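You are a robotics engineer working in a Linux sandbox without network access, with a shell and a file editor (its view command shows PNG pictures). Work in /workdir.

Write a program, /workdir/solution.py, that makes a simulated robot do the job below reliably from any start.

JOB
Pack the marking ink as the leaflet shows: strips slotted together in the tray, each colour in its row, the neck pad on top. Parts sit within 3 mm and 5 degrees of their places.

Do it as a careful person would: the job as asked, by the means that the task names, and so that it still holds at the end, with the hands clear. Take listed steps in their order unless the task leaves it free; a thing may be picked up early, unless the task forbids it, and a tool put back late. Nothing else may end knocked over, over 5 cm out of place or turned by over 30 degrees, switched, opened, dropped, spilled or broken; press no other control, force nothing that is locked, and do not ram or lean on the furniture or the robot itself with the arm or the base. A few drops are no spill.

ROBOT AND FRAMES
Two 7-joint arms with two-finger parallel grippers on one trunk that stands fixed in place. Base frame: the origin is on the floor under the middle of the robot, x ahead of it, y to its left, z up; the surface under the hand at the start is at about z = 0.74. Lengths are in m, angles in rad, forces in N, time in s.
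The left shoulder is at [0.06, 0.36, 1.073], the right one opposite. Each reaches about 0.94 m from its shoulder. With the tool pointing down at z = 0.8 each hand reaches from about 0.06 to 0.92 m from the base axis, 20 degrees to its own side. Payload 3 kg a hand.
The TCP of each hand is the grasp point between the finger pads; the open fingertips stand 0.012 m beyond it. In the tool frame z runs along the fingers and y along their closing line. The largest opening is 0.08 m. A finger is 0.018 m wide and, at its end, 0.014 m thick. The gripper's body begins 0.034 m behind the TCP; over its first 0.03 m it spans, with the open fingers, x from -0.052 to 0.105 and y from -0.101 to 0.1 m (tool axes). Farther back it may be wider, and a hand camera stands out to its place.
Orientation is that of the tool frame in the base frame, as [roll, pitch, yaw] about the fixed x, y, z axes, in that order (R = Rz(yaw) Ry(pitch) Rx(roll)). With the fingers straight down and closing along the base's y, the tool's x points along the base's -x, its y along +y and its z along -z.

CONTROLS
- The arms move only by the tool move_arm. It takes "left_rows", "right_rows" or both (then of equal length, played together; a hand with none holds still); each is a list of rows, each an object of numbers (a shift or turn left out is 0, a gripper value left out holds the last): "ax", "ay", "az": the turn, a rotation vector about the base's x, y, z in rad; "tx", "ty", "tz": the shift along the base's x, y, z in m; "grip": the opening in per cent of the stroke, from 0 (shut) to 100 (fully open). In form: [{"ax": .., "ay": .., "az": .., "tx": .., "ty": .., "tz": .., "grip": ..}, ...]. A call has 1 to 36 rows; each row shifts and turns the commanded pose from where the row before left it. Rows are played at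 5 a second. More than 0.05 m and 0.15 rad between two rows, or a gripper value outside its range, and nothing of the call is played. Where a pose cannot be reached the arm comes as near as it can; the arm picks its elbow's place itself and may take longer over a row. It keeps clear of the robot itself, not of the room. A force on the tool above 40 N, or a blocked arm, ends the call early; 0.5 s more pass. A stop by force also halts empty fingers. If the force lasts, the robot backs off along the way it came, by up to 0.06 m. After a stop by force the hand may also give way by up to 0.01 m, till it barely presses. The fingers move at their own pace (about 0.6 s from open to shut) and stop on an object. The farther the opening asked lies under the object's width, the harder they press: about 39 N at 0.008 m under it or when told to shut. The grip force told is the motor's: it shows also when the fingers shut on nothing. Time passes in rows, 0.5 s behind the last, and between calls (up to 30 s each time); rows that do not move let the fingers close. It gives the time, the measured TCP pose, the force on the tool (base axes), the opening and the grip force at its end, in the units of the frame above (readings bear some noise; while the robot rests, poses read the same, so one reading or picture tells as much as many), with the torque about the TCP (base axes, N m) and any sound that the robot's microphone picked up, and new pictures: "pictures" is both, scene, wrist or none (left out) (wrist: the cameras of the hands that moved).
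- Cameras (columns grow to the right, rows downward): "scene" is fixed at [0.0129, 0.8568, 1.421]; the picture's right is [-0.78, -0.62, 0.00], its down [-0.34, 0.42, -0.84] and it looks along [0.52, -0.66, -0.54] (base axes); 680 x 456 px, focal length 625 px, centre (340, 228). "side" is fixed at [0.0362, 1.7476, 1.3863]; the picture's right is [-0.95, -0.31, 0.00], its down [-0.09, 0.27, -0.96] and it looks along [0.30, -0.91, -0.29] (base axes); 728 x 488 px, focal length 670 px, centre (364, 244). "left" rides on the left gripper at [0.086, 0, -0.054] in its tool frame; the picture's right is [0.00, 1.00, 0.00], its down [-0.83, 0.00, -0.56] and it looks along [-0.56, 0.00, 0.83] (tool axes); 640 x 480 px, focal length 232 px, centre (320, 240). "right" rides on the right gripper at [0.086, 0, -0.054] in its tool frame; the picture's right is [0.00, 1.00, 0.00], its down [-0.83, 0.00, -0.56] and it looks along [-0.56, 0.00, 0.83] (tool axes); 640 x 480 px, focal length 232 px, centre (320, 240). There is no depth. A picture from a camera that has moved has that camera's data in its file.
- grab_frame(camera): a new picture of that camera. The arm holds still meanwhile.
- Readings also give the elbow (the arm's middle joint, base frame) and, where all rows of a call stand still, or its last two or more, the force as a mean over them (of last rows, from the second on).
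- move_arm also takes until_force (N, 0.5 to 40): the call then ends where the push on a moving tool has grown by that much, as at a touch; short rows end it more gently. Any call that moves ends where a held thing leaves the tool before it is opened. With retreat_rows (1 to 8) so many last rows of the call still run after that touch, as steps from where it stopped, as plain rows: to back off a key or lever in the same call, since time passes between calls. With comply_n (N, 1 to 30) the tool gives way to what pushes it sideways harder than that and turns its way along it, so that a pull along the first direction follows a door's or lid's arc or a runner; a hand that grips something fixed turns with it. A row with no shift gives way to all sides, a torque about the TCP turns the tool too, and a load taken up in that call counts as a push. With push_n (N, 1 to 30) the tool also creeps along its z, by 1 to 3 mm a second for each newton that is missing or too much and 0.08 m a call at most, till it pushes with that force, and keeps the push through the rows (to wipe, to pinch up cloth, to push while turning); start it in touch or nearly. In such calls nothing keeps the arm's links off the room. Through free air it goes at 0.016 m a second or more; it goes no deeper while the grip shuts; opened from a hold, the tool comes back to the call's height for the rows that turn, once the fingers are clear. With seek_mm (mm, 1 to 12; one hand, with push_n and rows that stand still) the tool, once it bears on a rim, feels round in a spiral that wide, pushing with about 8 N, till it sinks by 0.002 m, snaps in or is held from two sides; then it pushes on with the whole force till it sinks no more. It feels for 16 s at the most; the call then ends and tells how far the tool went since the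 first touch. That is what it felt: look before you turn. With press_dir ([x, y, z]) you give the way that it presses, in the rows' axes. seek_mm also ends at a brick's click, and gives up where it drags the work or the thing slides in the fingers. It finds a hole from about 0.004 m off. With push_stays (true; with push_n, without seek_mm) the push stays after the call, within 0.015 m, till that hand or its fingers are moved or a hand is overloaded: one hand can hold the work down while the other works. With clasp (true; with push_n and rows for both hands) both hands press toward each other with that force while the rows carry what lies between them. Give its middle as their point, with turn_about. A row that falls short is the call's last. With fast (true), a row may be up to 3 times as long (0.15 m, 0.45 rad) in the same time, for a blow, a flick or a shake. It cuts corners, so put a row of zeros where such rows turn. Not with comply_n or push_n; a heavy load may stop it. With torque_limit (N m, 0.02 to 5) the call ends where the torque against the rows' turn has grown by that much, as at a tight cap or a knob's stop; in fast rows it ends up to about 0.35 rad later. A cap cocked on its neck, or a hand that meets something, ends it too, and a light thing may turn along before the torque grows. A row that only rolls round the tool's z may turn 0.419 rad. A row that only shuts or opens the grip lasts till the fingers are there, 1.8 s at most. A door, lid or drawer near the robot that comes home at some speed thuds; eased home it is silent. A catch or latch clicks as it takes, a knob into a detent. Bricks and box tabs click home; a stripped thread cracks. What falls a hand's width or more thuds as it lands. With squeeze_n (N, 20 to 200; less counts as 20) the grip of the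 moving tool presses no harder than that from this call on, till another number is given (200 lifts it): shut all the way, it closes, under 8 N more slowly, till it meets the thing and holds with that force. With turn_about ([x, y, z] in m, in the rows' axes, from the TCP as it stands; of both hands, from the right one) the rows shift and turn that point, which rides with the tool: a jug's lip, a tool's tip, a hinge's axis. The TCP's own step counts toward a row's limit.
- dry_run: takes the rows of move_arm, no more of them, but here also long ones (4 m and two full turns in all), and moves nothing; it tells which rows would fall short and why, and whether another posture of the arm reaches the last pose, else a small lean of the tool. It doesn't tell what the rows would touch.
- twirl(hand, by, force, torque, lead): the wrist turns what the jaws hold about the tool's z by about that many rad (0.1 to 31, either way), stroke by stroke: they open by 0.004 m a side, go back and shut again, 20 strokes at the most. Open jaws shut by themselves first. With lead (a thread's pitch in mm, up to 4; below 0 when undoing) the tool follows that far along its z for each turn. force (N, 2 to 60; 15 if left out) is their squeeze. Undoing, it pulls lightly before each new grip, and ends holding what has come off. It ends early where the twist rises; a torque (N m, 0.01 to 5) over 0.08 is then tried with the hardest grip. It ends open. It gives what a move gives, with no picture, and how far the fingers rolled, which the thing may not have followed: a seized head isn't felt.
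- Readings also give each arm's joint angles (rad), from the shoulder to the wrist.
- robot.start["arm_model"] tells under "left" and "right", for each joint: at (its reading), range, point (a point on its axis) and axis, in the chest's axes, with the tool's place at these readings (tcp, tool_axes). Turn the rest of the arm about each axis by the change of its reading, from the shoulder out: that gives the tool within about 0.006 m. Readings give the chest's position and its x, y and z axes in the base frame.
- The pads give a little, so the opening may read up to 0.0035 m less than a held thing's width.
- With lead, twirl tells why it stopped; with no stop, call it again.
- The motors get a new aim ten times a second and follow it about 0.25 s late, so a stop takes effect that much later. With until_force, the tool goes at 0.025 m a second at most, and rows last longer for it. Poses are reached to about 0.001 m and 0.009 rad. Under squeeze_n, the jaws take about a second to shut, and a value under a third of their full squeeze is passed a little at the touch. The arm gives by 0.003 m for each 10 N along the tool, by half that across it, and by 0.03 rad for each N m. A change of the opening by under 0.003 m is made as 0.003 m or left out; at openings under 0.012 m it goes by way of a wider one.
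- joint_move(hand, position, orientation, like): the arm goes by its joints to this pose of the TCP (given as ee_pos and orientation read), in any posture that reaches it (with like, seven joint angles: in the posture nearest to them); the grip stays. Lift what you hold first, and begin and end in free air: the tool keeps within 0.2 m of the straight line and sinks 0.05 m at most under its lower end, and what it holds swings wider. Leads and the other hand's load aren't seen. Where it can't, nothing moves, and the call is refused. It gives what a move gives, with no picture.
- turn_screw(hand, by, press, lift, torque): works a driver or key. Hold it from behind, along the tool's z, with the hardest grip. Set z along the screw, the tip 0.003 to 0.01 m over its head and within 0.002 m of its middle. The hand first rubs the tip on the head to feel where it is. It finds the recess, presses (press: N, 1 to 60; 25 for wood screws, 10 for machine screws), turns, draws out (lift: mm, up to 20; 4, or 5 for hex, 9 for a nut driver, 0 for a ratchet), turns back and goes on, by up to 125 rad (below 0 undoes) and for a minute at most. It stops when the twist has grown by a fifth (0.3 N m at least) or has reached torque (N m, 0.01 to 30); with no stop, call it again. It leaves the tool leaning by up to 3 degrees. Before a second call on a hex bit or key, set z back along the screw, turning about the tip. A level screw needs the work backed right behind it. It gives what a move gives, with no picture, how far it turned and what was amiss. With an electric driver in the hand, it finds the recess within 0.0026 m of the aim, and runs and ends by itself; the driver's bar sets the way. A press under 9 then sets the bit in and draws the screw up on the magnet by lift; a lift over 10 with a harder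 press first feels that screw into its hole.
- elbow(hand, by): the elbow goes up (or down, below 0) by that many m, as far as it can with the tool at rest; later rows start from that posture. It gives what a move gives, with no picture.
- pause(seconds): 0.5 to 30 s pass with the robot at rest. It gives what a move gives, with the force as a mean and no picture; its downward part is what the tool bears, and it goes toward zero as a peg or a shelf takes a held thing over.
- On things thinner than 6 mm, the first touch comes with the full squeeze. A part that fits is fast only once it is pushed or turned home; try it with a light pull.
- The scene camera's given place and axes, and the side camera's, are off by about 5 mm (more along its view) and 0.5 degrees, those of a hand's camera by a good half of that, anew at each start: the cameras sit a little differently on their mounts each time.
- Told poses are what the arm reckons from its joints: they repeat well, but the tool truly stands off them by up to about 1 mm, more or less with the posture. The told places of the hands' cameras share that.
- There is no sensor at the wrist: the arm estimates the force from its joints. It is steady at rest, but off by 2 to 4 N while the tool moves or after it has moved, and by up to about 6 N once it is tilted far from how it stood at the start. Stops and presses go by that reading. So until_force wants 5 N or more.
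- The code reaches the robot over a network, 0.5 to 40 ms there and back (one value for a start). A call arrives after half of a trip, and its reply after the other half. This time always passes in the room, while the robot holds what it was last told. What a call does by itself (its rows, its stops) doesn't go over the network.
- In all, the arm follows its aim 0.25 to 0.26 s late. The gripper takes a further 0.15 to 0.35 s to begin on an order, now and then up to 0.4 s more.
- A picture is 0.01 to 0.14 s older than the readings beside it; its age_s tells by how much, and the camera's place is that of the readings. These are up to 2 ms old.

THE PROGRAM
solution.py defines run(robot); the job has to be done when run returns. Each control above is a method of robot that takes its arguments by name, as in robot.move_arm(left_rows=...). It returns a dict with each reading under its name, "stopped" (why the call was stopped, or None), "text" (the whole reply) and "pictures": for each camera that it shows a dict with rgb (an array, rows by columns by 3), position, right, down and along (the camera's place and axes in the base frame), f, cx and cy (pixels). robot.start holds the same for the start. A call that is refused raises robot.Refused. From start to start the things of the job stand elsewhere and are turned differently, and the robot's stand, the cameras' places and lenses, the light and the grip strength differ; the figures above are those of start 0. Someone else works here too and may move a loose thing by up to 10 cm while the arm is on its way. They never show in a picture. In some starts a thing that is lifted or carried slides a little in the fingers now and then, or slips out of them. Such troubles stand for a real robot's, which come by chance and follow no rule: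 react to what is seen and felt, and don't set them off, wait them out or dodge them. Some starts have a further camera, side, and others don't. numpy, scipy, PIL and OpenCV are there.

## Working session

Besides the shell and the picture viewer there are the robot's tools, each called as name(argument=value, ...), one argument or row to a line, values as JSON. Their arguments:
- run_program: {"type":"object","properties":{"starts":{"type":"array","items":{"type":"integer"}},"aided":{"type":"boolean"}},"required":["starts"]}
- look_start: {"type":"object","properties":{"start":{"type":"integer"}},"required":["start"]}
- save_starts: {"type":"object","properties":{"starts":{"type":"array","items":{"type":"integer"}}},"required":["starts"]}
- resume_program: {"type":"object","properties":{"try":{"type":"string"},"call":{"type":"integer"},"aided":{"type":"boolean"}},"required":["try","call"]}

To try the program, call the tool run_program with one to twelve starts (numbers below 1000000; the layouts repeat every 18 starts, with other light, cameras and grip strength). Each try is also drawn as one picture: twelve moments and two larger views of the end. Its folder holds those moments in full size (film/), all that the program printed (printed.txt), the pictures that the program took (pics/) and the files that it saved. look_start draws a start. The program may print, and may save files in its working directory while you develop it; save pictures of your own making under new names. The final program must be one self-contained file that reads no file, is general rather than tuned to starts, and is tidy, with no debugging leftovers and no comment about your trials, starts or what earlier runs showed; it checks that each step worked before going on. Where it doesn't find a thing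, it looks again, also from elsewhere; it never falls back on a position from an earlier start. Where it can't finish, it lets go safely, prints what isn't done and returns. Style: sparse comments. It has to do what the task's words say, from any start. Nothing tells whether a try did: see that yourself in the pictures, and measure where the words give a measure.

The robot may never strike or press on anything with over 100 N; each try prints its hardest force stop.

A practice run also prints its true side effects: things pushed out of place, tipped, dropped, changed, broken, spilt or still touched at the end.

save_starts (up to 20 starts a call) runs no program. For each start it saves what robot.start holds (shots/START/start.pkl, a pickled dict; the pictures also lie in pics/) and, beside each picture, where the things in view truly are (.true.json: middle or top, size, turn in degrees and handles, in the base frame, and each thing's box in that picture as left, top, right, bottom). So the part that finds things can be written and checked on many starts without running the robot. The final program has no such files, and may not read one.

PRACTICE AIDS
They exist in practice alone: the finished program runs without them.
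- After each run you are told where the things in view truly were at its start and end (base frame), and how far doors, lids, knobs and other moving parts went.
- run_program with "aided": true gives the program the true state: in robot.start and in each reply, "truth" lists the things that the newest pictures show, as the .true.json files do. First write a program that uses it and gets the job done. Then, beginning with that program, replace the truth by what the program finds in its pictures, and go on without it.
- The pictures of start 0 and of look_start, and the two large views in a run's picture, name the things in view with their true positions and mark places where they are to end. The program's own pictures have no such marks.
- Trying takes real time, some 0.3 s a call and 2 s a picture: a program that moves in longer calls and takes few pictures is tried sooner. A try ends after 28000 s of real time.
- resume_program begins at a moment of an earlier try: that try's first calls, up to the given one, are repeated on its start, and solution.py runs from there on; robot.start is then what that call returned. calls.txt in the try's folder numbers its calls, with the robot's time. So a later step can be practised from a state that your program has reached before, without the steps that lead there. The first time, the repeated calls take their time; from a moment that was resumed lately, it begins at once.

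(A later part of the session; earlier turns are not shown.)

```bash
cd /workdir && wc -l src/*.py && cat src/f_job.py
```

```text
  100 src/a_geom.py
  250 src/b_things.py
  340 src/c_see.py
  225 src/d_hand.py
  240 src/e_job.py
  568 src/f_job.py
  153 src/z_debug.py
 1876 total
# ---------------------------------------------------------------- the job

CARRY = TABLE + .12
LOOKOUTS = (
    {"left": (((.50, .40, 1.06), 0, -.3), ((.64, .14, 1.06), 0, -.2)),
     "right": (((.47, -.28, 1.06), 0, -.3), ((.68, -.16, 1.06), 0, -.2))},
    {"left": (((.66, .46, 1.06), -1.2, -.2), ((.42, .12, 1.06), -1.2, -.3)),
     "right": (((.42, -.10, 1.06), 1.2, -.3), ((.70, -.40, 1.06), 1.0, -.1))},
)
MEETING = (.46, 0, 1.02)
SETBACKS = 14
Plan = collections.namedtuple("Plan", "hand thing grasp pick index put")


def carried(T, thing, grasp):
    """The tool pose over T at which the thing, held by this grasp, clears all others."""
    return moved(T, dz=max(CARRY - apply(T @ inverse(grasp.T), thing.hull)[:, 2].min(), .03))


def best_poses(hand, thing, T, grasp, opening, points):
    """Tool poses that hold the thing at T by this grasp, each with its cost, cheapest first."""
    found, rise = [], carried(T @ grasp.T, thing, grasp)[2, 3] - (T @ grasp.T)[2, 3]
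    points = points[np.linalg.norm(points - T[:3, 3], axis=1) < .42]
    for variant in thing.variants(T):
        pose = variant @ grasp.T
        cost = max(hand.strain(pose), hand.strain(moved(pose, dz=rise)))
        if cost < np.inf and (gap := clearance(pose, opening, points)) > .0015:
            found.append((cost + 1.5 * ramp(gap, .012, .0015), pose))
    return sorted(found, key=lambda option: option[0])


class Job:
    def __init__(self, robot):
        self.hands = [Hand(robot, name) for name in ("left", "right")]
        self.bench = Bench()
        self.active, self.rounds = self.hands[0], 0

    def other(self, hand):
        return self.hands[hand is self.hands[0]]

    # ---- moving about

    def route(self, hand, start, goal, thing=None, grasp=None):
        """Goals that lead from start to goal within reach and clear of all things, or None."""
        points = np.vstack([self.bench.obstacles(thing), self.other(hand).bulk])
        tree = cKDTree(points) if thing else None

        def passable(T):
            if thing and tree.query(apply(T @ inverse(grasp.T), thing.bulk))[0].min() < .01:
                return False
            return .17 < hand.stretch(T) < .714 and clearance(T, .04, points) > .006

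        middle = (hand.coordinates(start) + hand.coordinates(goal)) / 2
        inward = -np.array([np.cos(hand.bearing(middle)), np.sin(hand.bearing(middle))])
        detours = [[]] + [[tool(middle[:3] + (*inward * pull, rise), *middle[3:])] for pull, rise in (
            (.07, 0), (0, .05), (.15, .03), (-.1, 0), (.08, .09), (.25, .08), (.1, .15))]
        for via in detours:
            goals = via + [goal]
            path = [T for A, B in zip([start] + via, goals) for T in hand.between(A, B, .025, .15)]
            if all(map(passable, path[1:-1])):
                return goals
        return None

    def can_go(self, hand, goal, *further):
        way = self.route(hand, hand.aim, goal, hand.load, hand.grasp)
        return bool(way) and hand.reaches(way + list(further))

    def move(self, hand, goal, **options):
        self.active, way = hand, self.route(hand, hand.aim, goal, hand.load, hand.grasp)
        if not way:
            raise Trouble("there is no clear way")
        return hand.go(*way, **options)

    def park(self, hand):
        if apart(hand.aim, hand.rest) > .01:
            self.move(hand, hand.rest, exact=False)
            hand.settle()

    def make_way(self, hand):
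        self.park(self.other(hand))
        self.active = hand

    def travel(self, hand, goal, **options):
        self.make_way(hand)
        return self.move(hand, goal, **options)

    # ---- looking

    def look_from(self, hand, T):
        return hand.unmasked(self.travel(hand, T, opening=None if hand.load else .08, look=True, exact=False))

    def look_round(self):
        self.rounds += 1
        return [self.look_from(hand, tool(*spot)) for hand in sorted(self.hands, key=lambda h: h is not self.active)
                for spot in LOOKOUTS[(self.rounds - 1) % 2][hand.name]]

    def nearest(self, xy):
        return min(self.hands, key=lambda hand: np.linalg.norm(hand.shoulder[:2] - xy))

    def look_closely(self, xy, hand):
        """Views of one spot with the wrist turned this way and that."""
        bearing, points, views = hand.bearing(xy), self.bench.obstacles(), []
        inward = -np.array([np.cos(bearing), np.sin(bearing)])
        self.make_way(hand)
        for turn, height, lean in ((1.4, .26, 0), (.7, .2, 0), (0, .21, -.25), (-.7, .2, 0), (-1.6, .26, 0)):
            poses = (tool((*(xy + inward * pull), TABLE + height + .04 * bool(hand.load)), bearing + hand.side * turn, lean)
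                     for pull in np.r_[.02:.5:.01, 0:-.2:-.01])
            T = next((T for T in poses if .25 < hand.stretch(T) < .69 and clearance(T, .08, points) > .029), None)
            if T is not None and self.can_go(hand, T):
                views.append(self.look_from(hand, T))
        return views

    def look_about(self, xy):
        """Views of one spot from above and aslant from all sides."""
        hand, points = self.nearest(xy), self.bench.obstacles()
        views = self.look_closely(xy, hand)
        for x, y, z in lathe([(.18, TABLE + .21)], 6):
            poses = [tool((xy[0] + x, xy[1] + y, z), np.arctan2(y, x) + turn) for turn in (-1.8, 1.8)]
            T = min(poses, key=hand.strain)
            if hand.strain(T) < 1.2 and clearance(T, .08, points) > .029 and self.can_go(hand, T):
                views.append(self.look_from(hand, T))
        return views

    def survey(self, mishap):
        """Find all things anew, looking closer and from elsewhere for as long as something is amiss."""
        bench, views, visited = self.bench, self.look_round(), []
        former = bench.scattered
        for _ in range(7):
            complete = bench.take_stock(views, [thing for thing in former if thing not in bench.scattered])
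            spots = [stray.middle[:2] for stray in bench.strays]
            if not complete:
                spots += [mishap] + [thing.middle[:2] for thing in former if bench.missing(thing.name) and all(
                    apart(thing.T, other.T) > .02 for other in bench.scattered)] + [bench.tray.xy]
            spots = [spot for spot in spots if all(np.linalg.norm(spot - other) > .12 for other in visited)]
            if complete and not spots:
                return
            visited += spots[:1]
            views += self.look_about(spots[0]) if spots else self.look_round()
        raise Stuck("not all parts can be found")

    def calibrate(self, hand):
        """Learn the seat of the hand's camera from views of the tray."""
        tray = self.bench.tray
        views, hand.mount.T, hand.mount.swell = self.look_closely(tray.xy, hand), np.eye(4), 0.0
        match = fit(tray, views, tray.T, (.05, .05, .001, 0, 0, .5), reaches=(16, 12, 8, 5, 3, 2, 2, 2), mount=hand.mount)
        if match.share < .7 or match.clash > .05:
            hand.mount.T, hand.mount.swell = np.eye(4), 0.0
            raise Trouble("the views of the tray disagree")
        tray.T = flat(*match.T[:2, 3], TABLE, heading(match.T))
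        return views

    def prepare(self):
        self.bench = bench = Bench()
        views = self.look_round()
        for thing in (bench.tray, bench.leaflet):
            thing.T = next(iter(search(thing, views, bench.area, 1)), None)
            if thing.T is None:
                raise Trouble(f"the {thing.name} is not in sight")
        for hand in sorted(self.hands, key=lambda h: h is not self.active):
            views += self.calibrate(hand)
        bench.find_worktop(views)
        if not bench.take_stock(views) and not bench.take_stock(views := self.look_round() + self.look_round()):
            raise Trouble("not all parts can be found")
        bench.lay_out(bench.read_leaflet(views))

    # ---- planning

    def put_poses(self, hand, thing, T, grasp, points):
        if grasp.use != "pack" and (grasp.use != "stand" or self.bench.tray.covers(T[:3, 3])):
            return []
        return best_poses(hand, thing, T, grasp, grasp.narrow, points)[:2]

    def plans(self, things, targets):
        """Ways to take one of the things and set it down at one of the targets (None: only to take it),
        the cheapest first."""
        options = []
        around = [self.bench.obstacles(thing) for thing in things]
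        everything = around[0] if len(things) == 1 else self.bench.obstacles()
        for grasp, hand in itertools.product(things[0].grasps, self.hands):
            if len(options) >= 8 and grasp.cost > sorted(cost for cost, _ in options)[7]:
                continue
            starts = [(*start, thing) for thing, points in zip(things, around)
                      for start in best_poses(hand, thing, thing.T, grasp, grasp.wide, points)[:2]]
            ends = [(0, None, None)] if targets is None else [
                (*end, index) for index, T in enumerate(targets if starts else ())
                for end in self.put_poses(hand, things[0], T, grasp, everything)]
            options += [(grasp.cost + a + b + .2 * (hand is not self.active), Plan(hand, thing, grasp, pick, index, put))
                        for (a, pick, thing), (b, put, index) in itertools.product(starts, ends)]
        return [plan for _, plan in sorted(options, key=lambda option: option[0])]

    def choose(self, things, targets=None):
        for plan in self.plans(things, targets)[:12]:
            hand, thing, grasp, pick, _, put = plan
            self.make_way(hand)
            over = carried(pick, thing, grasp)
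            onward = [] if put is None else self.route(hand, over, carried(put, thing, grasp), thing, grasp)
            if onward is not None and self.can_go(hand, over, pick, over, *onward, *[put][:len(onward)]):
                return plan
        return None

    def can_take(self, thing, points=None):
        points = self.bench.obstacles(thing) if points is None else points
        return any(best_poses(hand, thing, thing.T, grasp, grasp.wide, points)
                   for grasp in thing.grasps for hand in self.hands)

    def rests(self, thing, targets=()):
        """Poses at which the thing can be put down, such that a hand can bring it on to the targets."""
        bench = self.bench
        spots = bench.rack.vacant if isinstance(thing, Strip) else bench.free_spots(thing.room, thing)
        return list(itertools.islice((T for T in spots[:24] if not targets or self.plans([thing.at(T)], targets)), 6))

    def meetings(self, giver, targets):
        """Grasps for the other hand, each with a pose in the air at which to pass it the load. They are those
        that serve for a target, or else those that leave room for the giver to take it back by one that does."""
        thing, taker, points = giver.load, self.other(giver), self.bench.obstacles()
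        turns = thing.variants(np.eye(4))[::len(thing.turns) // 8 or 1]

        def grasps(hand=None):
            return [grasp._replace(T=turn @ grasp.T) for grasp in thing.grasps if grasp.use != "lift" and (
                not hand or any(self.put_poses(hand, thing, T, grasp, points) for T in targets)) for turn in turns]

        options = [grasp for grasp in grasps(taker) if room_for(giver.grasp, grasp)]
        if not options:
            last = grasps(giver)
            options = [grasp for grasp in grasps() if room_for(giver.grasp, grasp)
                       and (not last or any(room_for(grasp, other) for other in last))]
        found = []
        for grasp in sorted(options, key=lambda grasp: grasp.cost)[:32]:
            A, B = giver.grasp.T, grasp.T
            axes = [5 * (backed(A, .2) - backed(B, .2))[:3, 3], (A + B)[:3, 2]]
            facing = Rotation.align_vectors([(0, giver.side, 0), (0, 0, -1)], axes)[0].as_rotvec()
            poses = [frame(MEETING, turn) @ frame(turn=facing) @ frame(-(A + B)[:3, 3] / 2)
                     for turn in grid((0, -.3, .3), (0, -.3), (0, -.5, .5, -1, 1))]
            costs = [grasp.cost + giver.strain(T @ A) + taker.strain(T @ B) + 2 * abs(((T @ A) - (T @ B))[0, 2])
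                     for T in poses]
            found.append((min(costs), grasp, poses[np.argmin(costs)]))
        return [(grasp, T) for cost, grasp, T in sorted(found, key=lambda option: option[0]) if cost < np.inf]

    # ---- handling

    def pick(self, plan):
        bench, (hand, thing, grasp, pose) = self.bench, plan[:4]
        seen = bench.rack if thing in bench.rack.strips else thing
        link, fallen_card = inverse(seen.T) @ pose, thing.astray and thing.tint == "card"
        view = self.travel(hand, carried(pose, thing, grasp), opening=grasp.wide, look=True)
        # A single view places a fallen card less well than the many that found it.
        bench.refresh(copy.copy(seen) if fallen_card else seen, view, .02 if fallen_card else .01)
        pose = seen.T @ link
        deeper = .008 if grasp.use == "lift" else 0
        touched = hand.feel(backed(pose, .03)) if thing.astray else hand.go(backed(pose, .03))
        if touched or hand.feel(backed(pose, -deeper), look=True) > deeper + .002:
            raise Trouble(f"something is in the way at the {thing.name}")
        if not thing.astray:
            match = fit(seen, [hand.view()], seen.T)
            if match.share < .25 or apart(match.T, seen.T) > .006:
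                raise Trouble(f"the {seen.name} has moved")
        hand.seize(thing, grasp, pose)
        bench.held = thing
        bench.remove(thing)
        hand.go(carried(hand.aim, thing, hand.grasp))

    def hand_over(self, giver, targets):
        thing, taker = giver.load, self.other(giver)
        for grasp, T in self.meetings(giver, targets)[:10]:
            self.make_way(giver)
            if self.can_go(giver, T @ giver.grasp.T):
                views, pose = [self.move(giver, T @ giver.grasp.T, look=True)], T @ grasp.T
                if self.can_go(taker, backed(pose, .06), pose):
                    break
        else:
            raise Trouble(f"the {thing.name} can't be passed to the other hand")
        for side in (-.07, .07):
            lookout = pose @ frame((0, side, -.07))
            if clearance(lookout, .08, giver.bulk) > .012 and self.can_go(taker, lookout):
                views.append(self.move(taker, lookout, opening=.08, look=True))
        opening = grasp.wide + .008
        views.append(self.move(taker, backed(pose, .06), opening=opening, look=True))
        model = copy.copy(thing)
        if thing.tint == "card":
            model.astray = True
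        match = fit(model, views, T, (.005, .002, .005, .1, .15, .05), giver.T, (24, 16, 10, 6, 3, 2, 2))
        if not (giver.holding and match.good):
            raise Trouble(f"the {thing.name} does not show in the fingers")
        pose = match.T @ grasp.T
        taker.go(backed(pose, .03))
        if taker.feel(pose) > .002:
            raise Trouble(f"something is in the way at the {thing.name}")
        taker.seize(thing, grasp, pose)
        self.active, giver.load = giver, None
        giver.grip(min(giver.grasp.wide + .008, .08))
        giver.go(backed(giver.aim, .06))
        self.make_way(taker)

    def check_grasp(self, hand, view):
        """Measure how the load now sits in the fingers."""
        thing, T = hand.load, view.tool @ inverse(hand.grasp.T)
        if not hand.holding:
            raise Trouble(f"the {thing.name} has left the hand")
        if isinstance(thing, Strip):
            view = view.behind([other.body for other in self.bench.things()])
            match = fit(thing, [view], T, (.002, .001, 0, 0, 0, .005), view.tool, (20, 10, 5, 3))
            T = T @ frame(((inverse(T) @ match.T)[0, 3], 0, 0))
        elif isinstance(thing, Pad):
            match = fit(thing, [view], T, (.003, .002, .002, .01, .02, .01), view.tool)
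            T = match.T if match.good else T
        hand.grasp = hand.grasp._replace(T=inverse(T) @ view.tool)

    def viewpoint(self, hand, T):
        """From where to look at the load and its place: a little aside, where the load would hide too much."""
        over = carried(T @ hand.grasp.T, hand.load, hand.grasp)
        aside = {Pad: -.06 * T[:3, 0], Strip: .045 * over[:3, 0] * (1, 1, 0)}.get(type(hand.load), np.zeros(3))
        for part in (1, .6, .3):
            there = moved(over, *aside * part)
            if hand.stretch(there) < .711 and clearance(there, .04, self.bench.obstacles()) > .01:
                return there
        return over

    def put(self, hand, T, anchor=None):
        """Carry the load to the pose T, which moves with the anchor; let it down, let go and look."""
        bench, thing = self.bench, hand.load
        if thing.tint == "card":
            thing.astray = False
        view = self.travel(hand, self.viewpoint(hand, T), look=True)
        self.check_grasp(hand, view)
        if anchor:
            at = inverse(anchor.T) @ T
            bench.refresh(anchor, hand.unmasked(view), .01)
            T = anchor.T @ at
        pose = T @ hand.grasp.T
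        over = carried(pose, thing, hand.grasp)
        via = [over] if apart(over, hand.aim) > .006 else []
        hand.go(*via, moved(pose, dz=thing.entry + .018))
        early = hand.feel(moved(pose, dz=-.003))
        if early > .023:
            raise Trouble(f"the {thing.name} does not go down to its place")
        hand.grip(hand.grasp.narrow)
        hand.load, bench.held, thing.T = None, None, T
        if early > .01 and anchor and thing is not bench.pad:
            self.press_home(hand, thing, pose)
        return hand.go(over, look=True)

    @staticmethod
    def press_home(hand, thing, pose):
        """A part that touched too soon has slid in the fingers or is stuck; a press on its top tells which."""
        touch = moved(pose, dz=thing.body[:, 2].max() - apply(pose, grid((-.009, .009), [0], [.012]))[:, 2].min())
        hand.go(moved(touch, dz=.035))
        hand.grip(0)
        if hand.feel(moved(touch, dz=-.003), force=12) > .007:
            raise Trouble(f"the {thing.name} is stuck above its place")

    def bring(self, targets):
        """Pass the load between the hands till one can set it down at a target, the first ones preferred.
        Gives that hand, the target's index and the load's pose there."""
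        for _ in range(4):
            hand = next(hand for hand in self.hands if hand.load)
            thing, grasp = hand.load, hand.grasp
            self.make_way(hand)
            for index, T in enumerate(targets):
                for _, pose in self.put_poses(hand, thing, T, grasp, self.bench.obstacles()):
                    if self.can_go(hand, carried(pose, thing, grasp), pose):
                        return hand, index, pose @ inverse(grasp.T)
            self.hand_over(hand, targets)
        raise Trouble(f"the {thing.name} can't be set down")

    def set_down(self, hand, T):
        thing = hand.load
        self.put(hand, T, self.bench.rack if isinstance(thing, Strip) else None)
        self.bench.rest(thing)

    def seated(self, hand, place, thing, view):
        bench = self.bench
        if thing is bench.pad:
            views = self.look_closely(bench.tray.xy, hand)
            base = fit(bench.tray, [v.behind([thing.body]) for v in views], bench.tray.T)
            top = fit(thing, views, thing.T, reaches=(8, 5, 3, 2, 2))
            if not (base.good and top.good):
                raise Trouble("the neck pad does not show on the tray")
            bench.tray.T, thing.T = base.T, top.T
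            return apart(top.T, base.T @ place.at) < .002
        bench.refresh(bench.tray, view, .015)
        T = bench.tray.T @ place.at
        return shows_strip([view], thing, T) if isinstance(thing, Strip) else shows_cap([view], thing, T)

    def next_things(self, name):
        """Things of which one is to be moved now: a fallen one that may be in the way, else the parts that are due."""
        bench = self.bench
        due = [thing for thing in bench.loose if thing.name == name]
        for thing in bench.strays:
            if thing.tint == "card" or thing.middle[2] > TABLE + .025:
                on_tray = cKDTree(bench.tray.body).query(thing.body)[0].min() < .01 or bench.tray.covers(thing.middle)
                if on_tray or not any(self.can_take(other) for other in due if other is not thing) or self.can_take(thing):
                    return [thing]
        return due

    def step(self, places):
        """Bring one part to one of these places, or a step nearer to that; tells whether it is packed."""
        bench = self.bench
        things = self.next_things(places[0].name)
        targets = [bench.tray.T @ place.at for place in places if place.name == things[0].name]
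        if plan := self.choose(things, targets):
            self.pick(plan)
            hand, index, T = plan.hand, plan.index, plan.put @ inverse(plan.grasp.T)
        elif plan := self.choose(things):
            rests = self.rests(plan.thing, targets)
            self.pick(plan)
            hand, index, T = self.bring(targets + rests)
        else:
            self.make_room(things[0])
            return False
        if index >= len(targets):
            self.set_down(hand, T)
            return False
        view = self.put(hand, T, bench.tray)
        if not self.seated(hand, places[index], plan.thing, view):
            raise Trouble(f"the {plan.thing.name} does not sit right")
        places[index].part = plan.thing
        for stray in [thing for thing in bench.strays if thing.tint == "card"][:1]:
            self.survey(stray.middle[:2])
        return True

    # ---- things that no hand can take where they are

    def make_room(self, thing):
        """Move something out of the way, or drag the thing to where it can be taken."""
        bench = self.bench
        movable = [other for other in bench.loose if other is not thing and not isinstance(other, Strip)]
        gaps = [np.linalg.norm(other.middle - thing.middle) for other in movable]
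        near = [movable[k] for k in np.argsort(gaps) if gaps[k] < .2]
        blockers = [other for k, other in enumerate(near) if self.can_take(thing, bench.obstacles(thing, *near[:k + 1]))]
        if not (any(self.set_aside(other, thing) for other in blockers[:1]) or self.drag(thing, 0)
                or any(self.set_aside(other, thing) for other in near[:3]) or self.drag(thing, .4)):
            raise Stuck(f"no hand can take the {thing.name}")

    def set_aside(self, other, thing):
        spots = self.bench.free_spots(other.room, other)
        for T in [T for T in spots if np.linalg.norm(T[:3, 3] - thing.middle) > .18 + other.room][:20]:
            if plan := self.choose([other], [T]):
                self.pick(plan)
                self.set_down(plan.hand, plan.put @ inverse(plan.grasp.T))
                return True
        return False

    def shifts(self, thing, points, rubbing):
        """Shifts that bring a fallen thing to where it can be taken; that part of it may rub on other things."""
        up, height, _, drawn, pushed = thing.lying()
        level = Rotation.align_vectors([(0, 0, 1)], [up])[0].as_rotvec()
        T = frame((*thing.middle[:2], TABLE + height), level) @ frame(-thing.middle) @ thing.T
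        area = apply(T, thing.bulk)
        props = cKDTree(area[:, :2]).query(points[:, :2])[0] < .012
        others = cKDTree(points[~props & (points[:, 2] < TABLE + .08), :2])
        options = []
        for shift in (length * way for length in np.arange(.04, .28, .03) for way in drawn + pushed):
            swept = area + np.linspace(0, 1, 24)[:, None, None] * shift
            rubbed = np.mean(others.query(swept[..., :2])[0].min(0) < .008)
            if rubbed <= rubbing and self.bench.on_worktop(area + shift).all():
                options.append((rubbed, shift))
        return (shift for _, shift in sorted(options, key=lambda option: option[0])
                if all(self.can_take(thing.at(moved(T, *part * shift)), points) for part in (.8, 1)))

    @staticmethod
    def strokes(thing, shift):
        """Where the fingertips begin in order to shift the thing, their way, and the hand's method for it."""
        up, height, spots, _, pushed = thing.lying()
        if any(way @ unit(shift) > .9 for way in pushed):
            behind = spots.mean(0) - .043 * unit(shift)
            return [((*behind[:2], TABLE + z), shift + .011 * unit(shift), Hand.push) for z in (.012, .022, .028)]
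        spots = sorted(spots, key=lambda spot: spot[2] - .3 * spot @ unit(shift))
        return [(spot + up * height, shift + (0, 0, TABLE + height - spot[2]), Hand.wipe) for spot in spots]

    def drag(self, thing, rubbing):
        """Move a fallen thing with the shut fingers to where it can be taken."""
        if not thing.astray or thing is self.bench.pad:
            return False
        points = self.bench.obstacles(thing)
        for shift in itertools.islice(self.shifts(thing, points, rubbing), 12):
            for (tip, way, method), lean, hand, yaw in itertools.product(
                    self.strokes(thing, shift), (0, -.4, .4, .8), self.hands, np.radians(np.arange(0, 360, 30))):
                start = backed(tool(tip, yaw, lean), .012 + .009 * abs(lean))
                end = moved(start, *way)
                path = [moved(start, dz=CARRY - tip[2]), start, end, moved(end, dz=CARRY - tip[2] - way[2])]
                if max(map(hand.strain, path)) < 2.2 and all(
                        clearance(pose, 0, points) > .002 for pose in [start] + hand.between(start, end, .015)):
                    self.make_way(hand)
                    if self.can_go(hand, *path):
                        self.move(hand, path[0], opening=0)
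                        method(hand, start, way * (1, 1, 0))
                        hand.go(moved(hand.aim, dz=path[3][2, 3] - hand.aim[2, 3]))
                        self.survey((thing.middle + shift)[:2])
                        return True
        return False

    # ---- setbacks

    def withdraw(self):
        """Draw the working hand back and up, with its load if it still has it."""
        bench, hand = self.bench, self.active
        for each in self.hands:
            each.load = each.load if each.holding else None
        bench.held = self.hands[0].load or self.hands[1].load
        if hand.load:
            rise = carried(hand.aim, hand.load, hand.grasp)[2, 3] - hand.aim[2, 3]
        else:
            if hand.reply[hand.name + "_grip_force"] > 5:
                hand.grip(min(hand.opening + .013, .08))
            if clearance(hand.aim, hand.opening, np.vstack([bench.obstacles(), self.other(hand).bulk])) < .02:
                hand.go(backed(hand.aim, .03), exact=False)
            rise = CARRY + .088 - hand.aim[2, 3]
        if rise > .031:
            hand.go(moved(hand.aim, dz=rise), exact=False)

    def put_back(self):
        if self.bench.held:
            hand, _, T = self.bring(self.rests(self.bench.held))
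            self.set_down(hand, T)

    def work(self):
        setbacks, lost = 0, False
        while True:
            try:
                if lost:
                    spot = self.active.T[:2, 3]
                    self.active.shunned.append(self.active.T)
                    self.withdraw()
                if not self.bench.stages:
                    self.prepare()
                elif lost:
                    self.survey(spot)
                    self.put_back()
                lost = False
                stage = next((stage for stage in self.bench.stages if not all(place.part for place in stage)), None)
                if not stage:
                    return
                setbacks += 1
                if self.step([place for place in stage if not place.part]):
                    setbacks, self.hands[0].shunned, self.hands[1].shunned = 0, [], []
                if setbacks > SETBACKS:
                    raise Trouble(f"the {stage[0].name} can't be brought to its place")
            except Trouble as trouble:
                setbacks, lost = setbacks + (6 if isinstance(trouble, Stuck) else 2), True
                if setbacks > SETBACKS:
                    raise

    def finish(self):
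        """Leave with empty hands, whatever came before."""
        for action in (self.withdraw, self.put_back, self.lower_load, *(lambda h=h: self.park(h) for h in self.hands)):
            try:
                action()
            except Trouble as trouble:
                print("While clearing the hands:", trouble)

    def lower_load(self):
        for hand in self.hands:
            if hand.load:
                over = hand.aim
                hand.feel(moved(over, dz=TABLE - apply(over @ inverse(hand.grasp.T), hand.load.bulk)[:, 2].min()))
                hand.grip(hand.grasp.wide)
                hand.load = self.bench.held = None
                hand.go(over)


def run(robot):
    job = Job(robot)
    try:
        job.work()
    except Trouble as trouble:
        left = collections.Counter(PARTS) - collections.Counter(part.name for part in job.bench.packed)
        print(f"Stopped, since {trouble}. Not packed:", ", ".join(f"{count} x {name}" for name, count in left.items()))
    job.finish()
```

```bash
cd /workdir && sed -n 1,400p runs/020_start67/dbg.txt | sed -n 40,110p | cut -c1-200
```

```text
!! TROUBLE 70 123.7 put the short strip does not go down to its place
76 141s locate tray (0.6793,0.0126,0.7400,-98.9) s0.46 c0.01 h145
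76 141s locate leaflet (0.8445,-0.0242,0.7400,-1.0) s0.54 c0.05 h96
76 141s locate strip rack (0.6697,0.2756,0.7400,97.1) s0.46 c0.02 h235
76 141s locate neck pad (0.4603,0.0514,0.7400,84.0) s0.47 c0.02 h620
76 141s take_stock False 
95 173s locate tray (0.6788,0.0101,0.7400,-96.4) s0.60 c0.00 h1533
95 173s locate leaflet (0.8500,-0.0277,0.7400,-1.5) s0.54 c0.02 h454
95 173s locate strip rack (0.6668,0.2783,0.7400,96.9) s0.51 c0.01 h1038
95 173s locate neck pad (0.4624,0.0498,0.7400,83.7) s0.55 c0.01 h2178
95 173s take_stock True 
95 173s survey odd: [] seen 
97 184s check_grasp short strip s0.95 c0.00 h21 [0.4 -0.3 0.0 -0.0 -0.0 -0.2] w1.8 true [-2.6 -0.5 17.6] tilt 1
97 184s refresh strip rack (0.6649,0.2740,0.7400,97.1) s0.76 c0.00 h252 d4.7
99 188s feel 42.4 F[0.2, -0.5, 0.8]
!! TROUBLE 99 187.9 put the short strip does not go down to its place
105 203s locate tray (0.6771,0.0116,0.7400,-96.2) s0.49 c0.01 h306
105 203s locate leaflet (0.8493,-0.0260,0.7400,-3.2) s0.69 c0.03 h100
105 203s locate strip rack (0.6654,0.2783,0.7400,97.0) s0.43 c0.02 h305
105 203s locate neck pad (0.4632,0.0492,0.7400,83.9) s0.57 c0.01 h868
105 203s take_stock True 
105 203s survey odd: [] seen 
108 212s check_grasp short strip s0.85 c0.00 h17 [-0.4 0.0 0.0 -0.0 0.0 0.1] w1.8 true [-1.5 0.2 17.5] tilt 0
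108 212s refresh strip rack (0.6660,0.2750,0.7400,96.9) s0.73 c0.00 h251 d3.4
110 217s feel 20.3 F[-0.2, -0.4, 0.0]
114 222s feel 0.0 F[-1.3, 0.6, 5.2]
115 224s set_down RELAY (0.7448,0.2881,0.7520,-83.0)
116 224s choose == left short strip grasp 0.00 lean -0.00/-0.00 roll 0.00 pick 0.527 put 0.624
117 225s refresh strip rack (0.6675,0.2735,0.7400,96.8) s0.62 c0.01 h258 d2.1
119 228s feel 0.0 F[-0.1, 0.0, -0.1]
122 234s check_grasp short strip s1.00 c0.00 h22 [3.0 -0.5 0.0 -0.0 0.0 -0.7] w2.4 true [-0.3 -0.0 -0.3] tilt 0
122 234s refresh tray (0.6787,0.0119,0.7400,-96.5) s0.63 c0.00 h152 d1.6
124 240s feel 3.0 F[-1.1, -0.4, 0.2]
126 242s refresh tray (0.6795,0.0126,0.7400,-96.4) s0.56 c0.00 h202 d1.1
126 242s seated short strip True
127 242s choose == left short strip grasp 0.00 lean -0.00/-0.00 roll 0.00 pick 0.606 put 0.645
128 246s refresh strip rack (0.6661,0.2750,0.7400,97.1) s0.64 c0.00 h256 d2.0
130 249s feel 0.0 F[-0.9, -0.6, 0.9]
133 255s check_grasp short strip s1.00 c0.00 h15 [-1.3 -0.6 0.0 0.0 0.0 -0.9] w2.4 true [0.5 0.1 -0.3] tilt 0
133 255s refresh tray (0.6808,0.0139,0.7400,-96.4) s0.70 c0.00 h167 d1.8
135 259s feel 35.4 F[0.0, 1.3, 1.5]
!! TROUBLE 135 259.3 put the short strip does not go down to its place
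141 276s locate tray (0.6810,0.0129,0.7400,-98.5) s0.49 c0.01 h152
141 276s locate leaflet (0.8451,-0.0235,0.7400,-0.8) s0.56 c0.04 h100
141 276s locate strip rack (0.6690,0.2755,0.7400,97.3) s0.47 c0.02 h236
141 276s locate neck pad (0.4601,0.0519,0.7400,84.1) s0.47 c0.02 h625
141 276s take_stock False 
159 308s locate tray (0.6784,0.0125,0.7400,-95.6) s0.68 c0.00 h1776
159 308s locate leaflet (0.8462,-0.0249,0.7400,-0.3) s0.69 c0.02 h611
159 308s locate strip rack (0.6631,0.2797,0.7400,97.2) s0.47 c0.04 h850
159 308s locate neck pad (0.4600,0.0506,0.7400,84.1) s0.60 c0.01 h2404
159 308s take_stock True 
159 308s survey odd: [] seen 
162 320s check_grasp short strip s1.00 c0.00 h19 [0.1 -0.6 0.0 -0.0 0.0 -1.0] w2.4 true [-0.4 -0.5 0.3] tilt 0
162 320s refresh strip rack (0.6652,0.2756,0.7400,97.3) s0.76 c0.00 h233 d4.6
164 325s feel 23.8 F[-0.3, -0.3, 0.3]
!! TROUBLE 164 324.6 put the short strip does not go down to its place
170 340s locate tray (0.6785,0.0131,0.7400,-95.5) s0.48 c0.01 h299
170 340s locate leaflet (0.8482,-0.0231,0.7400,-5.0) s0.57 c0.05 h79
170 340s locate strip rack (0.6646,0.2799,0.7400,97.9) s0.36 c0.03 h244
170 340s locate neck pad (0.4606,0.0502,0.7400,84.6) s0.47 c0.01 h721
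170 340s take_stock False 
189 371s locate tray (0.6813,0.0085,0.7400,-95.8) s0.58 c0.00 h854
189 371s locate leaflet (0.8486,-0.0275,0.7400,-0.8) s0.65 c0.04 h283
189 371s locate strip rack (0.6658,0.2756,0.7400,97.2) s0.54 c0.01 h1796
189 371s locate neck pad (0.4629,0.0485,0.7400,83.7) s0.50 c0.01 h1565
189 371s take_stock True 
189 371s survey odd: [] seen 
191 379s check_grasp short strip s0.95 c0.00 h19 [1.0 -0.9 0.0 -0.0 0.0 -1.3] w2.4 true [-0.9 0.1 -0.5] tilt 2
191 379s refresh strip rack (0.6654,0.2750,0.7400,97.1) s0.72 c0.00 h233 d0.8
193 385s feel 4.3 F[-0.3, -0.4, 0.0]
```

```bash
cd /workdir && cat src/d_hand.py src/e_job.py
```

```text
# ---------------------------------------------------------------- the hands

def backed(T, distance):
    return T @ frame((0, 0, -distance))


def hand_boxes(opening):
    """Middles and half sizes of boxes round the hand in the tool frame: its body, the jaws' gap and the fingers."""
    boxes = [((-.052, -.101, -.064), (.105, .101, -.034)), ((-.07, -.11, -.3), (.12, .11, -.064)),
             ((-.009, -opening / 2, -.034), (.009, opening / 2, .007))]
    for side in (-1, 1):
        for thick, back, tip in ((.014, -.012, .012), (.02, -.024, -.012), (.03, -.034, -.024)):
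            boxes.append(((-.009, side * opening / 2, back), (.009, side * (opening / 2 + thick), tip)))
    boxes = np.array(boxes)
    return boxes.mean(1), abs(boxes[:, 1] - boxes[:, 0]) / 2


def clearance(T, opening, points):
    """Least distance between the hand at T and the points or the table, up to 0.03."""
    middle, half = hand_boxes(opening)
    least = np.min(apply(T, middle)[:, 2] - half @ abs(T[2, :3])) - TABLE
    points = (points - T[:3, 3]) @ T[:3, :3]
    points = points[np.all(abs(points - (.025, 0, -.14)) < (.13, .145, .19), 1)]
    least = min(least, .03)
    if len(points):
        out = abs(points - middle[:, None]) - half[:, None]
        least = min(least, np.min(np.linalg.norm(np.maximum(out, 0), axis=2) + np.minimum(out.max(2), 0)))
    return least


def hand_points(opening):
    middle, half = hand_boxes(opening)
    return np.vstack([m + grid(*(np.linspace(-a, a, int(a / .012) + 2) for a in h)) for m, h in zip(middle, half)])


def room_for(first, second):
    """Whether two hands can hold one thing by these grasps."""
    return first.T[:3, 2] @ second.T[:3, 2] > -.6 and all(
        clearance(moved(a.T, dz=2), a.wide, apply(moved(b.T, dz=2), hand_points(b.wide))) > .012
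        for a, b in ((first, second), (second, first)))


class Hand:
    def __init__(self, robot, name):
        self.robot, self.name = robot, name
        self.side = 1 if name == "left" else -1
        self.shoulder = np.array([.06, .36 * self.side, 1.073])
        self.rest = tool((.33, .5 * self.side, 1.12))
        self.mount = Mount()
        self.reply = robot.start
        self.aim = self.T
        self.load = self.grasp = None
        self.shunned = []

    @property
    def T(self):
        T = frame(self.reply[self.name + "_ee_pos"])
        T[:3, :3] = Rotation.from_euler("xyz", self.reply[self.name + "_orientation"]).as_matrix()
        return T

    @property
    def opening(self):
        return self.reply[self.name + "_grip_width"]

    @property
    def holding(self):
        return self.load is not None and max(self.grasp.width - .0035, .001) < self.opening < self.grasp.width + .002

    @property
    def bulk(self):
        load = [apply(inverse(self.grasp.T), self.load.bulk)] if self.load else []
        return apply(self.aim, np.vstack([hand_points(self.opening)] + load))

    def bearing(self, position):
        return np.arctan2(position[1] - self.shoulder[1], position[0] - self.shoulder[0])

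    def coordinates(self, T):
        """Position, yaw, lean and roll, with the yaw unwrapped about the middle of the last joint's range."""
        yaw, pitch, roll = Rotation.from_matrix(T[:3, :3] @ DOWN).as_euler("ZYX")
        middle = self.bearing(T[:3, 3]) - self.side * np.pi / 4
        return np.r_[T[:3, 3], middle + wrap(yaw - middle), -pitch, roll]

    def wrist(self, T):
        """The way from the shoulder to the wrist's centre."""
        z = T[:3, 2]
        out = T[:3, 3] - .207 * z - self.shoulder
        across = out - (out @ z) * z
        return out - .088 * across / max(np.linalg.norm(across), 1e-6)

    def stretch(self, T):
        return np.linalg.norm(self.wrist(T))

    def bend(self, T):
        """The angle by which the fingers point lower than the forearm, with the elbow up."""
        (x, y, z), stretch = self.wrist(T), self.stretch(T)
        forearm = np.arcsin(z / stretch) - np.arccos(min((.0476 + stretch ** 2) / (.7856 * stretch), 1)) - .21
        return wrap(forearm - np.arctan2(T[2, 2], T[:2, 2] @ (x, y) / np.hypot(x, y)))

    def strain(self, T):
        """How awkward the pose is for the arm; inf if it is out of reach. Poses that led to trouble count extra."""
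        stretch = self.stretch(T)
        turn = wrap(heading(T @ np.diag([-1, 1, -1, 1])) - self.bearing(T[:3, 3]) + self.side * np.pi / 4)
        if stretch > .711 or abs(turn) > 2.65 or T[2, 2] > -.17:
            return np.inf
        tried = sum(np.hypot(*(T - S)[:2, 3]) < .07 and abs(T - S)[:3, :3].max() < .3 for S in self.shunned)
        return (1.5 * ramp(stretch, .66, .711) ** 2 + ramp(stretch, .27, .17) + ramp(abs(turn), 2.1, 2.65)
                + 3 * ramp(self.bend(T), -.25, -.55) + .08 * abs(turn - self.side * np.pi / 4) + 4 * abs(T[2, 1])
                + .5 * max(tried - 1, 0))

    def between(self, A, B, shift=.04, turn=.13):
        a, b = self.coordinates(A), self.coordinates(B)
        count = int(max(np.linalg.norm((b - a)[:3]) / shift, np.linalg.norm((b - a)[3:]) * 1.1 / turn)) + 1
        return [tool(c[:3], *c[3:]) for c in np.linspace(a, b, count + 1)[1:]]

    @staticmethod
    def rows(poses):
        keys = ("tx", "ty", "tz", "ax", "ay", "az")
        return [dict(zip(keys, map(float, np.r_[B[:3, 3] - A[:3, 3], twist(B @ inverse(A))[3:]])))
                for A, B in zip(poses, poses[1:])]

    def reaches(self, goals):
        poses = [self.aim]
        for goal in goals:
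            poses += self.between(poses[-1], goal, .4, .8)
        try:
            return "every row is in reach" in self.robot.dry_run(**{self.name + "_rows": self.rows(poses)})["text"]
        except self.robot.Refused:
            return False

    def send(self, rows, **options):
        self.reply = self.robot.move_arm(**{self.name + "_rows": rows}, **options)

    def is_at(self, goal):
        off = twist(inverse(goal) @ self.T)
        return np.linalg.norm(off[:3]) < .004 and np.linalg.norm(off[3:]) < .03

    def go(self, *goals, opening=None, look=False, exact=True):
        """Move through free air, halting for a row at each goal."""
        poses = [self.aim]
        for goal in goals:
            poses += self.between(poses[-1], goal) + [goal]
        rows = self.rows(poses)
        if opening is not None:
            rows[max(len(rows) - 5, 0)]["grip"] = opening / .0008
        for first in range(0, len(rows), 36):
            last = look and first + 36 >= len(rows)
            self.send(rows[first:first + 36], **({"pictures": "wrist"} if last else {}))
            if self.reply["stopped"]:
                self.aim = self.T
                raise Trouble(self.reply["stopped"])
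        if self.is_at(goals[-1]):
            off = .7 * twist(inverse(goals[-1]) @ self.T)
            self.aim = goals[-1] @ frame(off[:3], off[3:])
        else:
            self.aim = self.T
            if exact:
                raise Trouble("the arm fell short")
        return self.view() if look else None

    def settle(self):
        """Go to rest in the first posture, if the joints have wound up on the way there."""
        joints = self.name + "_joint angles"
        if not self.is_at(self.rest) or not self.load and max(map(abs, self.reply[joints][0:5:4])) > 1.5:
            with contextlib.suppress(self.robot.Refused):
                self.reply = self.robot.joint_move(
                    hand=self.name, position=self.rest[:3, 3].tolist(), like=self.robot.start[joints],
                    orientation=Rotation.from_matrix(self.rest[:3, :3]).as_euler("xyz").tolist())
                self.aim = self.T
        if apart(self.aim, self.rest) > .05:
            raise Trouble("the arm can't go to rest")

    def feel(self, goal, force=8, look=False):
        """Move straight and slowly till something is touched; gives the distance that was left."""
        start, way = self.aim[:3, 3], goal[:3, 3] - self.aim[:3, 3]
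        rows = self.rows([self.aim] + self.between(self.aim, goal) + [goal])
        self.send(rows, until_force=force, **({"pictures": "wrist"} if look else {}))
        if not self.reply["stopped"] and apart(goal, self.T) < .008:
            self.aim = goal
            return 0.0
        if "row's line" not in (self.reply["stopped"] or ""):
            self.aim = self.T
            raise Trouble(self.reply["stopped"] or "the arm fell short")
        left = way * (1 - (self.T[:3, 3] - start) @ way / (way @ way))
        self.aim = moved(goal, *-left)
        return np.linalg.norm(left)

    def push(self, start, way):
        """Come down beside a thing and push it along that way."""
        self.go(moved(start, dz=.04))
        if self.feel(start) == 0:
            self.feel(moved(start, *way))
            self.go(moved(self.aim, *-.005 * unit(way)))

    def wipe(self, touch, way):
        """Come down on what lies at about this pose and draw it along that way under a light push."""
        self.go(moved(touch, dz=.025))
        self.feel(moved(touch, dz=-.012), force=6)
        self.send(self.rows([self.aim] + self.between(self.aim, moved(self.aim, *way), .008)), push_n=7)
        self.aim = self.T

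    def grip(self, opening, **options):
        self.send([{"grip": opening / .0008}], **options)

    def seize(self, thing, grasp, pose):
        """Close the fingers, which stand at about this pose of the grasp; a card's edges get the least squeeze."""
        self.grip(0, squeeze_n=20 if grasp.use == "lift" else 200)
        off = twist(inverse(pose) @ self.T) * (1, 0, 1, 0, 1, 0)
        self.load, self.grasp = thing, grasp._replace(T=grasp.T @ frame(off[:3], off[3:]))
        if not self.holding:
            self.load = None
            raise Trouble(f"the fingers did not close on the {thing.name}")

    def view(self):
        pictures = self.reply.get("pictures") or {}
        if self.name not in pictures or self.reply is self.robot.start:
            pictures = self.robot.grab_frame(camera=self.name)["pictures"]
        return View(pictures[self.name], self.mount, self.T, self.opening)

    def unmasked(self, view):
        """The view without what the load hides."""
        if not self.load:
            return view
        return view.behind([apply(view.tool @ inverse(self.grasp.T), part) for part in self.load.parts])


# ---------------------------------------------------------------- what is where

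class Bench:
    """The poses of all things, and the places in the tray, stage by stage."""

    def __init__(self):
        self.tray, self.rack, self.pad, self.leaflet = Tray(), Rack(), Pad(), Leaflet()
        self.scattered, self.stages = [], []
        self.held = self.worktop = None
        self.area = np.array([(.15, 1.1), (-.7, .8)])

    @property
    def places(self):
        return [place for stage in self.stages for place in stage]

    @property
    def packed(self):
        return [place.part for place in self.places if place.part]

    @property
    def loose(self):
        for strip in self.rack.strips:
            strip.T = None if self.rack.T is None else self.rack.T @ strip.slot
        return [thing for thing in (*self.rack.strips, *self.scattered, self.pad)
                if thing.T is not None and thing is not self.held and thing not in self.packed]

    @property
    def strays(self):
        return [thing for thing in self.loose if thing.astray]

    def missing(self, name):
        return PARTS[name] - sum(thing.name == name for thing in self.loose + self.packed + [self.held] if thing)

    def things(self, *but):
        for place in self.places:
            if place.part:
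                place.part.T = self.tray.T @ place.at
        return [thing for thing in (self.tray, self.rack, self.leaflet, *self.loose, *self.packed)
                if thing.T is not None and thing not in but]

    def obstacles(self, *but):
        return np.vstack([np.zeros((0, 3))] + [apply(thing.T, thing.hull) for thing in self.things(*but)])

    def on_worktop(self, points):
        return np.all([self.worktop.find_simplex(points[:, :2] + off) >= 0 for off in lathe([(.02, 0)], 6)[:, :2]], 0)

    def at_hand(self, points):
        """Which of these points lie low over the table, or a little beyond its edge."""
        low, high = self.area.T
        return np.all((points > (*low - .06, TABLE - .007)) & (points < (*high + .06, TABLE + .19)), 1)

    def free_spots(self, room, *but):
        """Well spread poses on the table with that much room round them, the roomy and central ones first."""
        spots = grid(np.arange(.2, 1, .015), np.arange(-.7, .7, .015), [TABLE])
        taken = [self.obstacles(*but)] + [apply(thing.T, self.pad.holes) for thing in (self.tray, self.pad)]
        gap = cKDTree(np.vstack(taken)[:, :2]).query(spots[:, :2])[0]
        appeal = 3 * np.minimum(gap, .1) - np.hypot(spots[:, 0] - .5, spots[:, 1])
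        free, chosen = (gap > room) & self.on_worktop(spots), []
        for spot in spots[free][np.argsort(-appeal[free])]:
            if all(np.linalg.norm(spot - other) > .06 for other in chosen):
                chosen.append(spot)
        return [frame(spot) for spot in chosen]

    def locate(self, thing, views):
        """Find the thing where it was, or else by a search."""
        matches = [] if thing.T is None else [fit(thing, views, thing.T)]
        if not any(m.good and m.share > .6 for m in matches):
            matches += [fit(thing.at(T), views, T) for T in search(thing, views, self.area, 3)]
        best = max((m for m in matches if m.good), key=lambda m: m.merit, default=None)
        if best:
            thing.T = thing.like(best.T, thing.T)
        return best

    def refresh(self, thing, view, within):
        """Fit a thing anew that should not have moved by more than that."""
        match = fit(thing, [view], thing.T)
        if not match.good or np.linalg.norm(apply(match.T, thing.hull) - apply(thing.T, thing.hull), axis=1).max() > within:
            raise Trouble(f"the {thing.name} is not where it was")
        thing.T = match.T

    def find_worktop(self, views):
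        """The part of the table that is within reach: the large pale areas at its height."""
        xs, ys = np.arange(.1, .93, .01), np.arange(-1, 1, .01)
        spots = grid(xs, ys, [TABLE])
        tint, seen = np.swapaxes([view.read("pale", spots) for view in views], 0, 1)
        pale = ((tint * seen).sum(0) > .6 * (seen.sum(0) + .5)).reshape(len(xs), len(ys))
        labels = ndimage.label(ndimage.binary_opening(pale, iterations=2))[0].ravel()
        large = (labels > 0) & (np.bincount(labels)[labels] > 200)
        if not large.any():
            raise Trouble("the table is not in sight")
        self.worktop = Delaunay(spots[large, :2])
        self.area = np.c_[self.worktop.min_bound, self.worktop.max_bound + (.08, 0)]

    def add_bottles(self, ink, matches):
        for match in sorted(matches, key=lambda m: -m.merit):
            axis, shoulder = match.T[:3, 2], apply(match.T, (0, 0, .055))
            if axis[2] > .99 and shoulder[2] < TABLE + .063:
                shoulder[2] = TABLE + .055
            T = frame(shoulder, (0, 0, np.arctan2(axis[1], axis[0])))
            bottle = Bottle(ink, T @ tipped(np.arccos(axis[2]) if axis[2] < .99 else 0, 0))
            hull, others = apply(bottle.T, bottle.hull), [thing for thing in self.things() if isinstance(thing, Bottle)]
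            in_cell = bottle.upright and self.tray.covers(bottle.middle) and bottle.T[2, 3] < TABLE + .02
            borne = hull[:, 2].min() < TABLE + .008 or cKDTree(self.obstacles()).query(hull)[0].min() < .02
            if (self.missing(bottle.name) and borne and not in_cell and bottle.middle[2] > TABLE + .014
                    and all(np.linalg.norm(bottle.middle - other.middle) > .03 for other in others)):
                self.scattered.append(bottle)

    def find_bottles(self, views, former):
        for ink, model in ((ink, Bottle(ink)) for ink in INKS):
            if self.missing(model.name):
                old, new = ([fit(model, views, T, reaches=(5, 3, 2)) for T in poses] for poses in (
                    [b.T for b in former if b.tint == ink and not b.astray], search(model, views, self.area, 8)))
                self.add_bottles(ink, [m for m in old if m.fair] + [m for m in new if m.good])
        for ink in INKS:
            for _ in range(self.missing(ink + " bottle")):
                count = len(self.scattered)
                self.add_bottles(ink, self.match_hidden(ink, views, [b.T for b in former if b.tint == ink]))
                if len(self.scattered) == count or not self.missing(ink + " bottle"):
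                    break

    def match_hidden(self, ink, views, poses):
        """Matches for a bottle in any pose, from what the known bottles and the tray leave in sight."""
        bottles, model, matches = [thing for thing in self.things() if isinstance(thing, Bottle)], Bottle(ink), []
        high = [view.behind([bottle.body for bottle in bottles]) for view in views]
        low = [view.behind([self.tray.body]) for view in high]
        poses = poses + search(model, low, self.area, 2) + search(FallenBottle(ink, FallenBottle.lies[0]), low, self.area, 4)
        poses += [T for lie in FallenBottle.lies for T in search(FallenBottle(ink, lie), high, self.area, 2)]
        for T in poses:
            middle = model.at(T).middle
            if all(np.linalg.norm(middle - bottle.middle) > .025 for bottle in bottles):
                raised = self.tray.covers(middle) or middle[2] > TABLE + .055
                cover = [(thing.middle, thing.body) for thing in (bottles if raised else [self.tray, *bottles])]
                rest = [view.behind([body for at, body in cover if view.distance(at) < view.distance(middle)]) for view in views]
                matches.append(fit(model.at(T), rest, T, (.02,) * 3 + (.3,) * 3, frame(apply(T, (0, 0, .055))), (8, 5, 3, 2, 2)))
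        return [match for match in matches if match.good and match.hits > 40]

    def find_in_tray(self, views):
        """Look for missing parts at the empty places, where they may have dropped in."""
        for place in self.places:
            T = self.tray.T @ place.at
            if place.name.endswith("strip"):
                strip = Strip(place.name == "long strip")
                if not place.part and self.missing(place.name) and shows_strip(views, strip, T):
                    place.part = strip
            steep = [view for view in views if view.T[2, 3] - TABLE - BOTTLE_HEIGHT > .75 * view.distance(T[:3, 3] + (0, 0, .09))]
            for bottle in (Bottle(ink, T) for ink in INKS if steep and place.name.endswith("bottle")):
                if not place.part and self.missing(bottle.name) and shows_cap(steep, bottle, T):
                    if bottle.name == place.name:
                        place.part = bottle
                    else:
                        self.scattered.append(bottle)

    def find_card(self, thing, views):
        """Find a strip or the pad in whatever pose it has fallen; its slots or holes tell the faces apart."""
        thing.astray, thing.T, found = True, None, []
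        cuts, known = copy.copy(thing), cKDTree(self.obstacles())
        cuts.parts, middle = [], thing.face.mean(0)
        flip = frame(middle, (np.pi, 0, 0)) @ frame(-middle)
        for T in card_poses(thing, views, known, self.at_hand) + self.rack.vacant * isinstance(thing, Strip):
            for T in [T, T @ flip]:
                match = fit(thing, views, T, (.02,) * 3 + (.2,) * 3, T @ frame(middle), (8, 5, 3, 2, 2))
                face = apply(match.T, thing.face)
                readings = [view.read("brown", .8 * spread(borders(face)).reshape(-1, 3) + .2 * face.mean(0)) for view in views]
                tint, seen = map(np.concatenate, zip(*readings))
                if match.good and match.share > .45 and match.hits > 200 and tint[seen].mean() > .6 + .3 * isinstance(thing, Strip):
                    detail = fit(cuts, views, match.T, (.001,) * 6, reaches=(2, 2))
                    found.append((match.merit * support(borders(face), views, known).mean() * (.5 + detail.share), match.T))
        merit, T = max(found, key=lambda option: option[0], default=(0, None))
        thing.T, thing.merit = T if merit > 1.6 else None, merit
        return thing.T is not None

    def take_stock(self, views, former=()):
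        """Update every pose from the views; tells whether all things were found. Bottles are sought first
        where they were last seen, and where the former ones stood."""
        if not self.locate(self.tray, views):
            return False
        former, self.scattered = [*self.scattered, *former], []
        found = [self.locate(self.leaflet, views), self.locate(self.rack, views) or not self.rack.strips]
        if self.pad is not self.held and self.pad not in self.packed:
            self.pad.T, self.pad.astray = None if self.pad.astray else self.pad.T, False
            match = self.locate(self.pad, views)
            if not match or match.share < .5:
                self.find_card(self.pad, views)
        self.find_in_tray(views)
        self.find_bottles(views, former)
        for strip in (Strip(long) for long in (True, True, False, False, False)):
            if all(found) and self.missing(strip.name) and self.find_card(strip, views):
                self.scattered.append(strip)
        return all(found) and not any(map(self.missing, PARTS))

    def remove(self, thing):
        self.rack.strips = [strip for strip in self.rack.strips if strip is not thing]
        self.scattered = [other for other in self.scattered if other is not thing]

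    def rest(self, thing):
        """Note that the thing has been put down on the table or into the rack."""
        if isinstance(thing, Strip):
            thing.slot = min(Rack.slots, key=lambda slot: apart(self.rack.T @ slot, thing.T))
            self.rack.strips.append(thing)
        elif isinstance(thing, Bottle):
            self.scattered.append(thing)

    def read_leaflet(self, views):
        """The order of the colours, from left to right in the leaflet's view from above."""
        votes = np.zeros((4, 4))
        for (i, row), (j, ink), view in itertools.product(enumerate(Leaflet.rows), enumerate(INKS), views):
            tint, seen = view.read(ink, apply(self.leaflet.T, row))
            votes[i, j] += tint[seen].sum()
        order = max(itertools.permutations(range(4)), key=lambda order: votes[range(4), order].sum())
        if np.sum(votes.argmax(1) == order) < 3:
            raise Trouble("the leaflet can't be read")
        return [INKS[j] for j in order]

    def lay_out(self, order):
        self.tray.T = self.tray.like(self.tray.T, self.leaflet.T @ flat(0, 0, 0, -np.pi / 2))
        self.stages = [[Place("long strip", flat(0, y, .004)) for y in (-PITCH / 2, PITCH / 2)],
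                       [Place("short strip", flat(x, 0, .004, np.pi / 2)) for x in (-PITCH, 0, PITCH)]]
        self.stages += [[Place(ink + " bottle", flat(PITCH * (k - 1.5), y, .004)) for y in (-PITCH, 0, PITCH)]
                        for k, ink in enumerate(order)]
        self.stages += [[Place("neck pad", flat(0, 0, RIM))]]


def shows_strip(views, strip, T):
    """Whether the strip's top edge shows as a bright ridge."""
    xs, hits, total = np.linspace(.006 - strip.half, strip.half - .006, 40), 0, 0
    for view in views:
        light, seen = view.rgb.mean(2), view.read("card", apply(T, grid(xs, [0], [STRIP_HEIGHT])))[1]
        left, top, right = (np.array([sample(light, view.project(apply(T, grid(xs, [y + side], [STRIP_HEIGHT]))))
                                      for y in np.linspace(-.001, .001, 5)]) for side in (-.0035, 0, .0035))
        hits += np.max(np.sum((top > 1.08 * np.maximum(left, right)) & seen, 1))
        total += seen.sum()
    return hits > .35 * max(total, 12)


def shows_cap(views, bottle, T):
    readings = [view.read(bottle.tint, apply(T, lathe([(.006, .09), (.005, .095)], 8))) for view in views]
    tint, seen = map(np.concatenate, zip(*readings))
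    return seen.sum() >= 4 and tint[seen].mean() > .6
```

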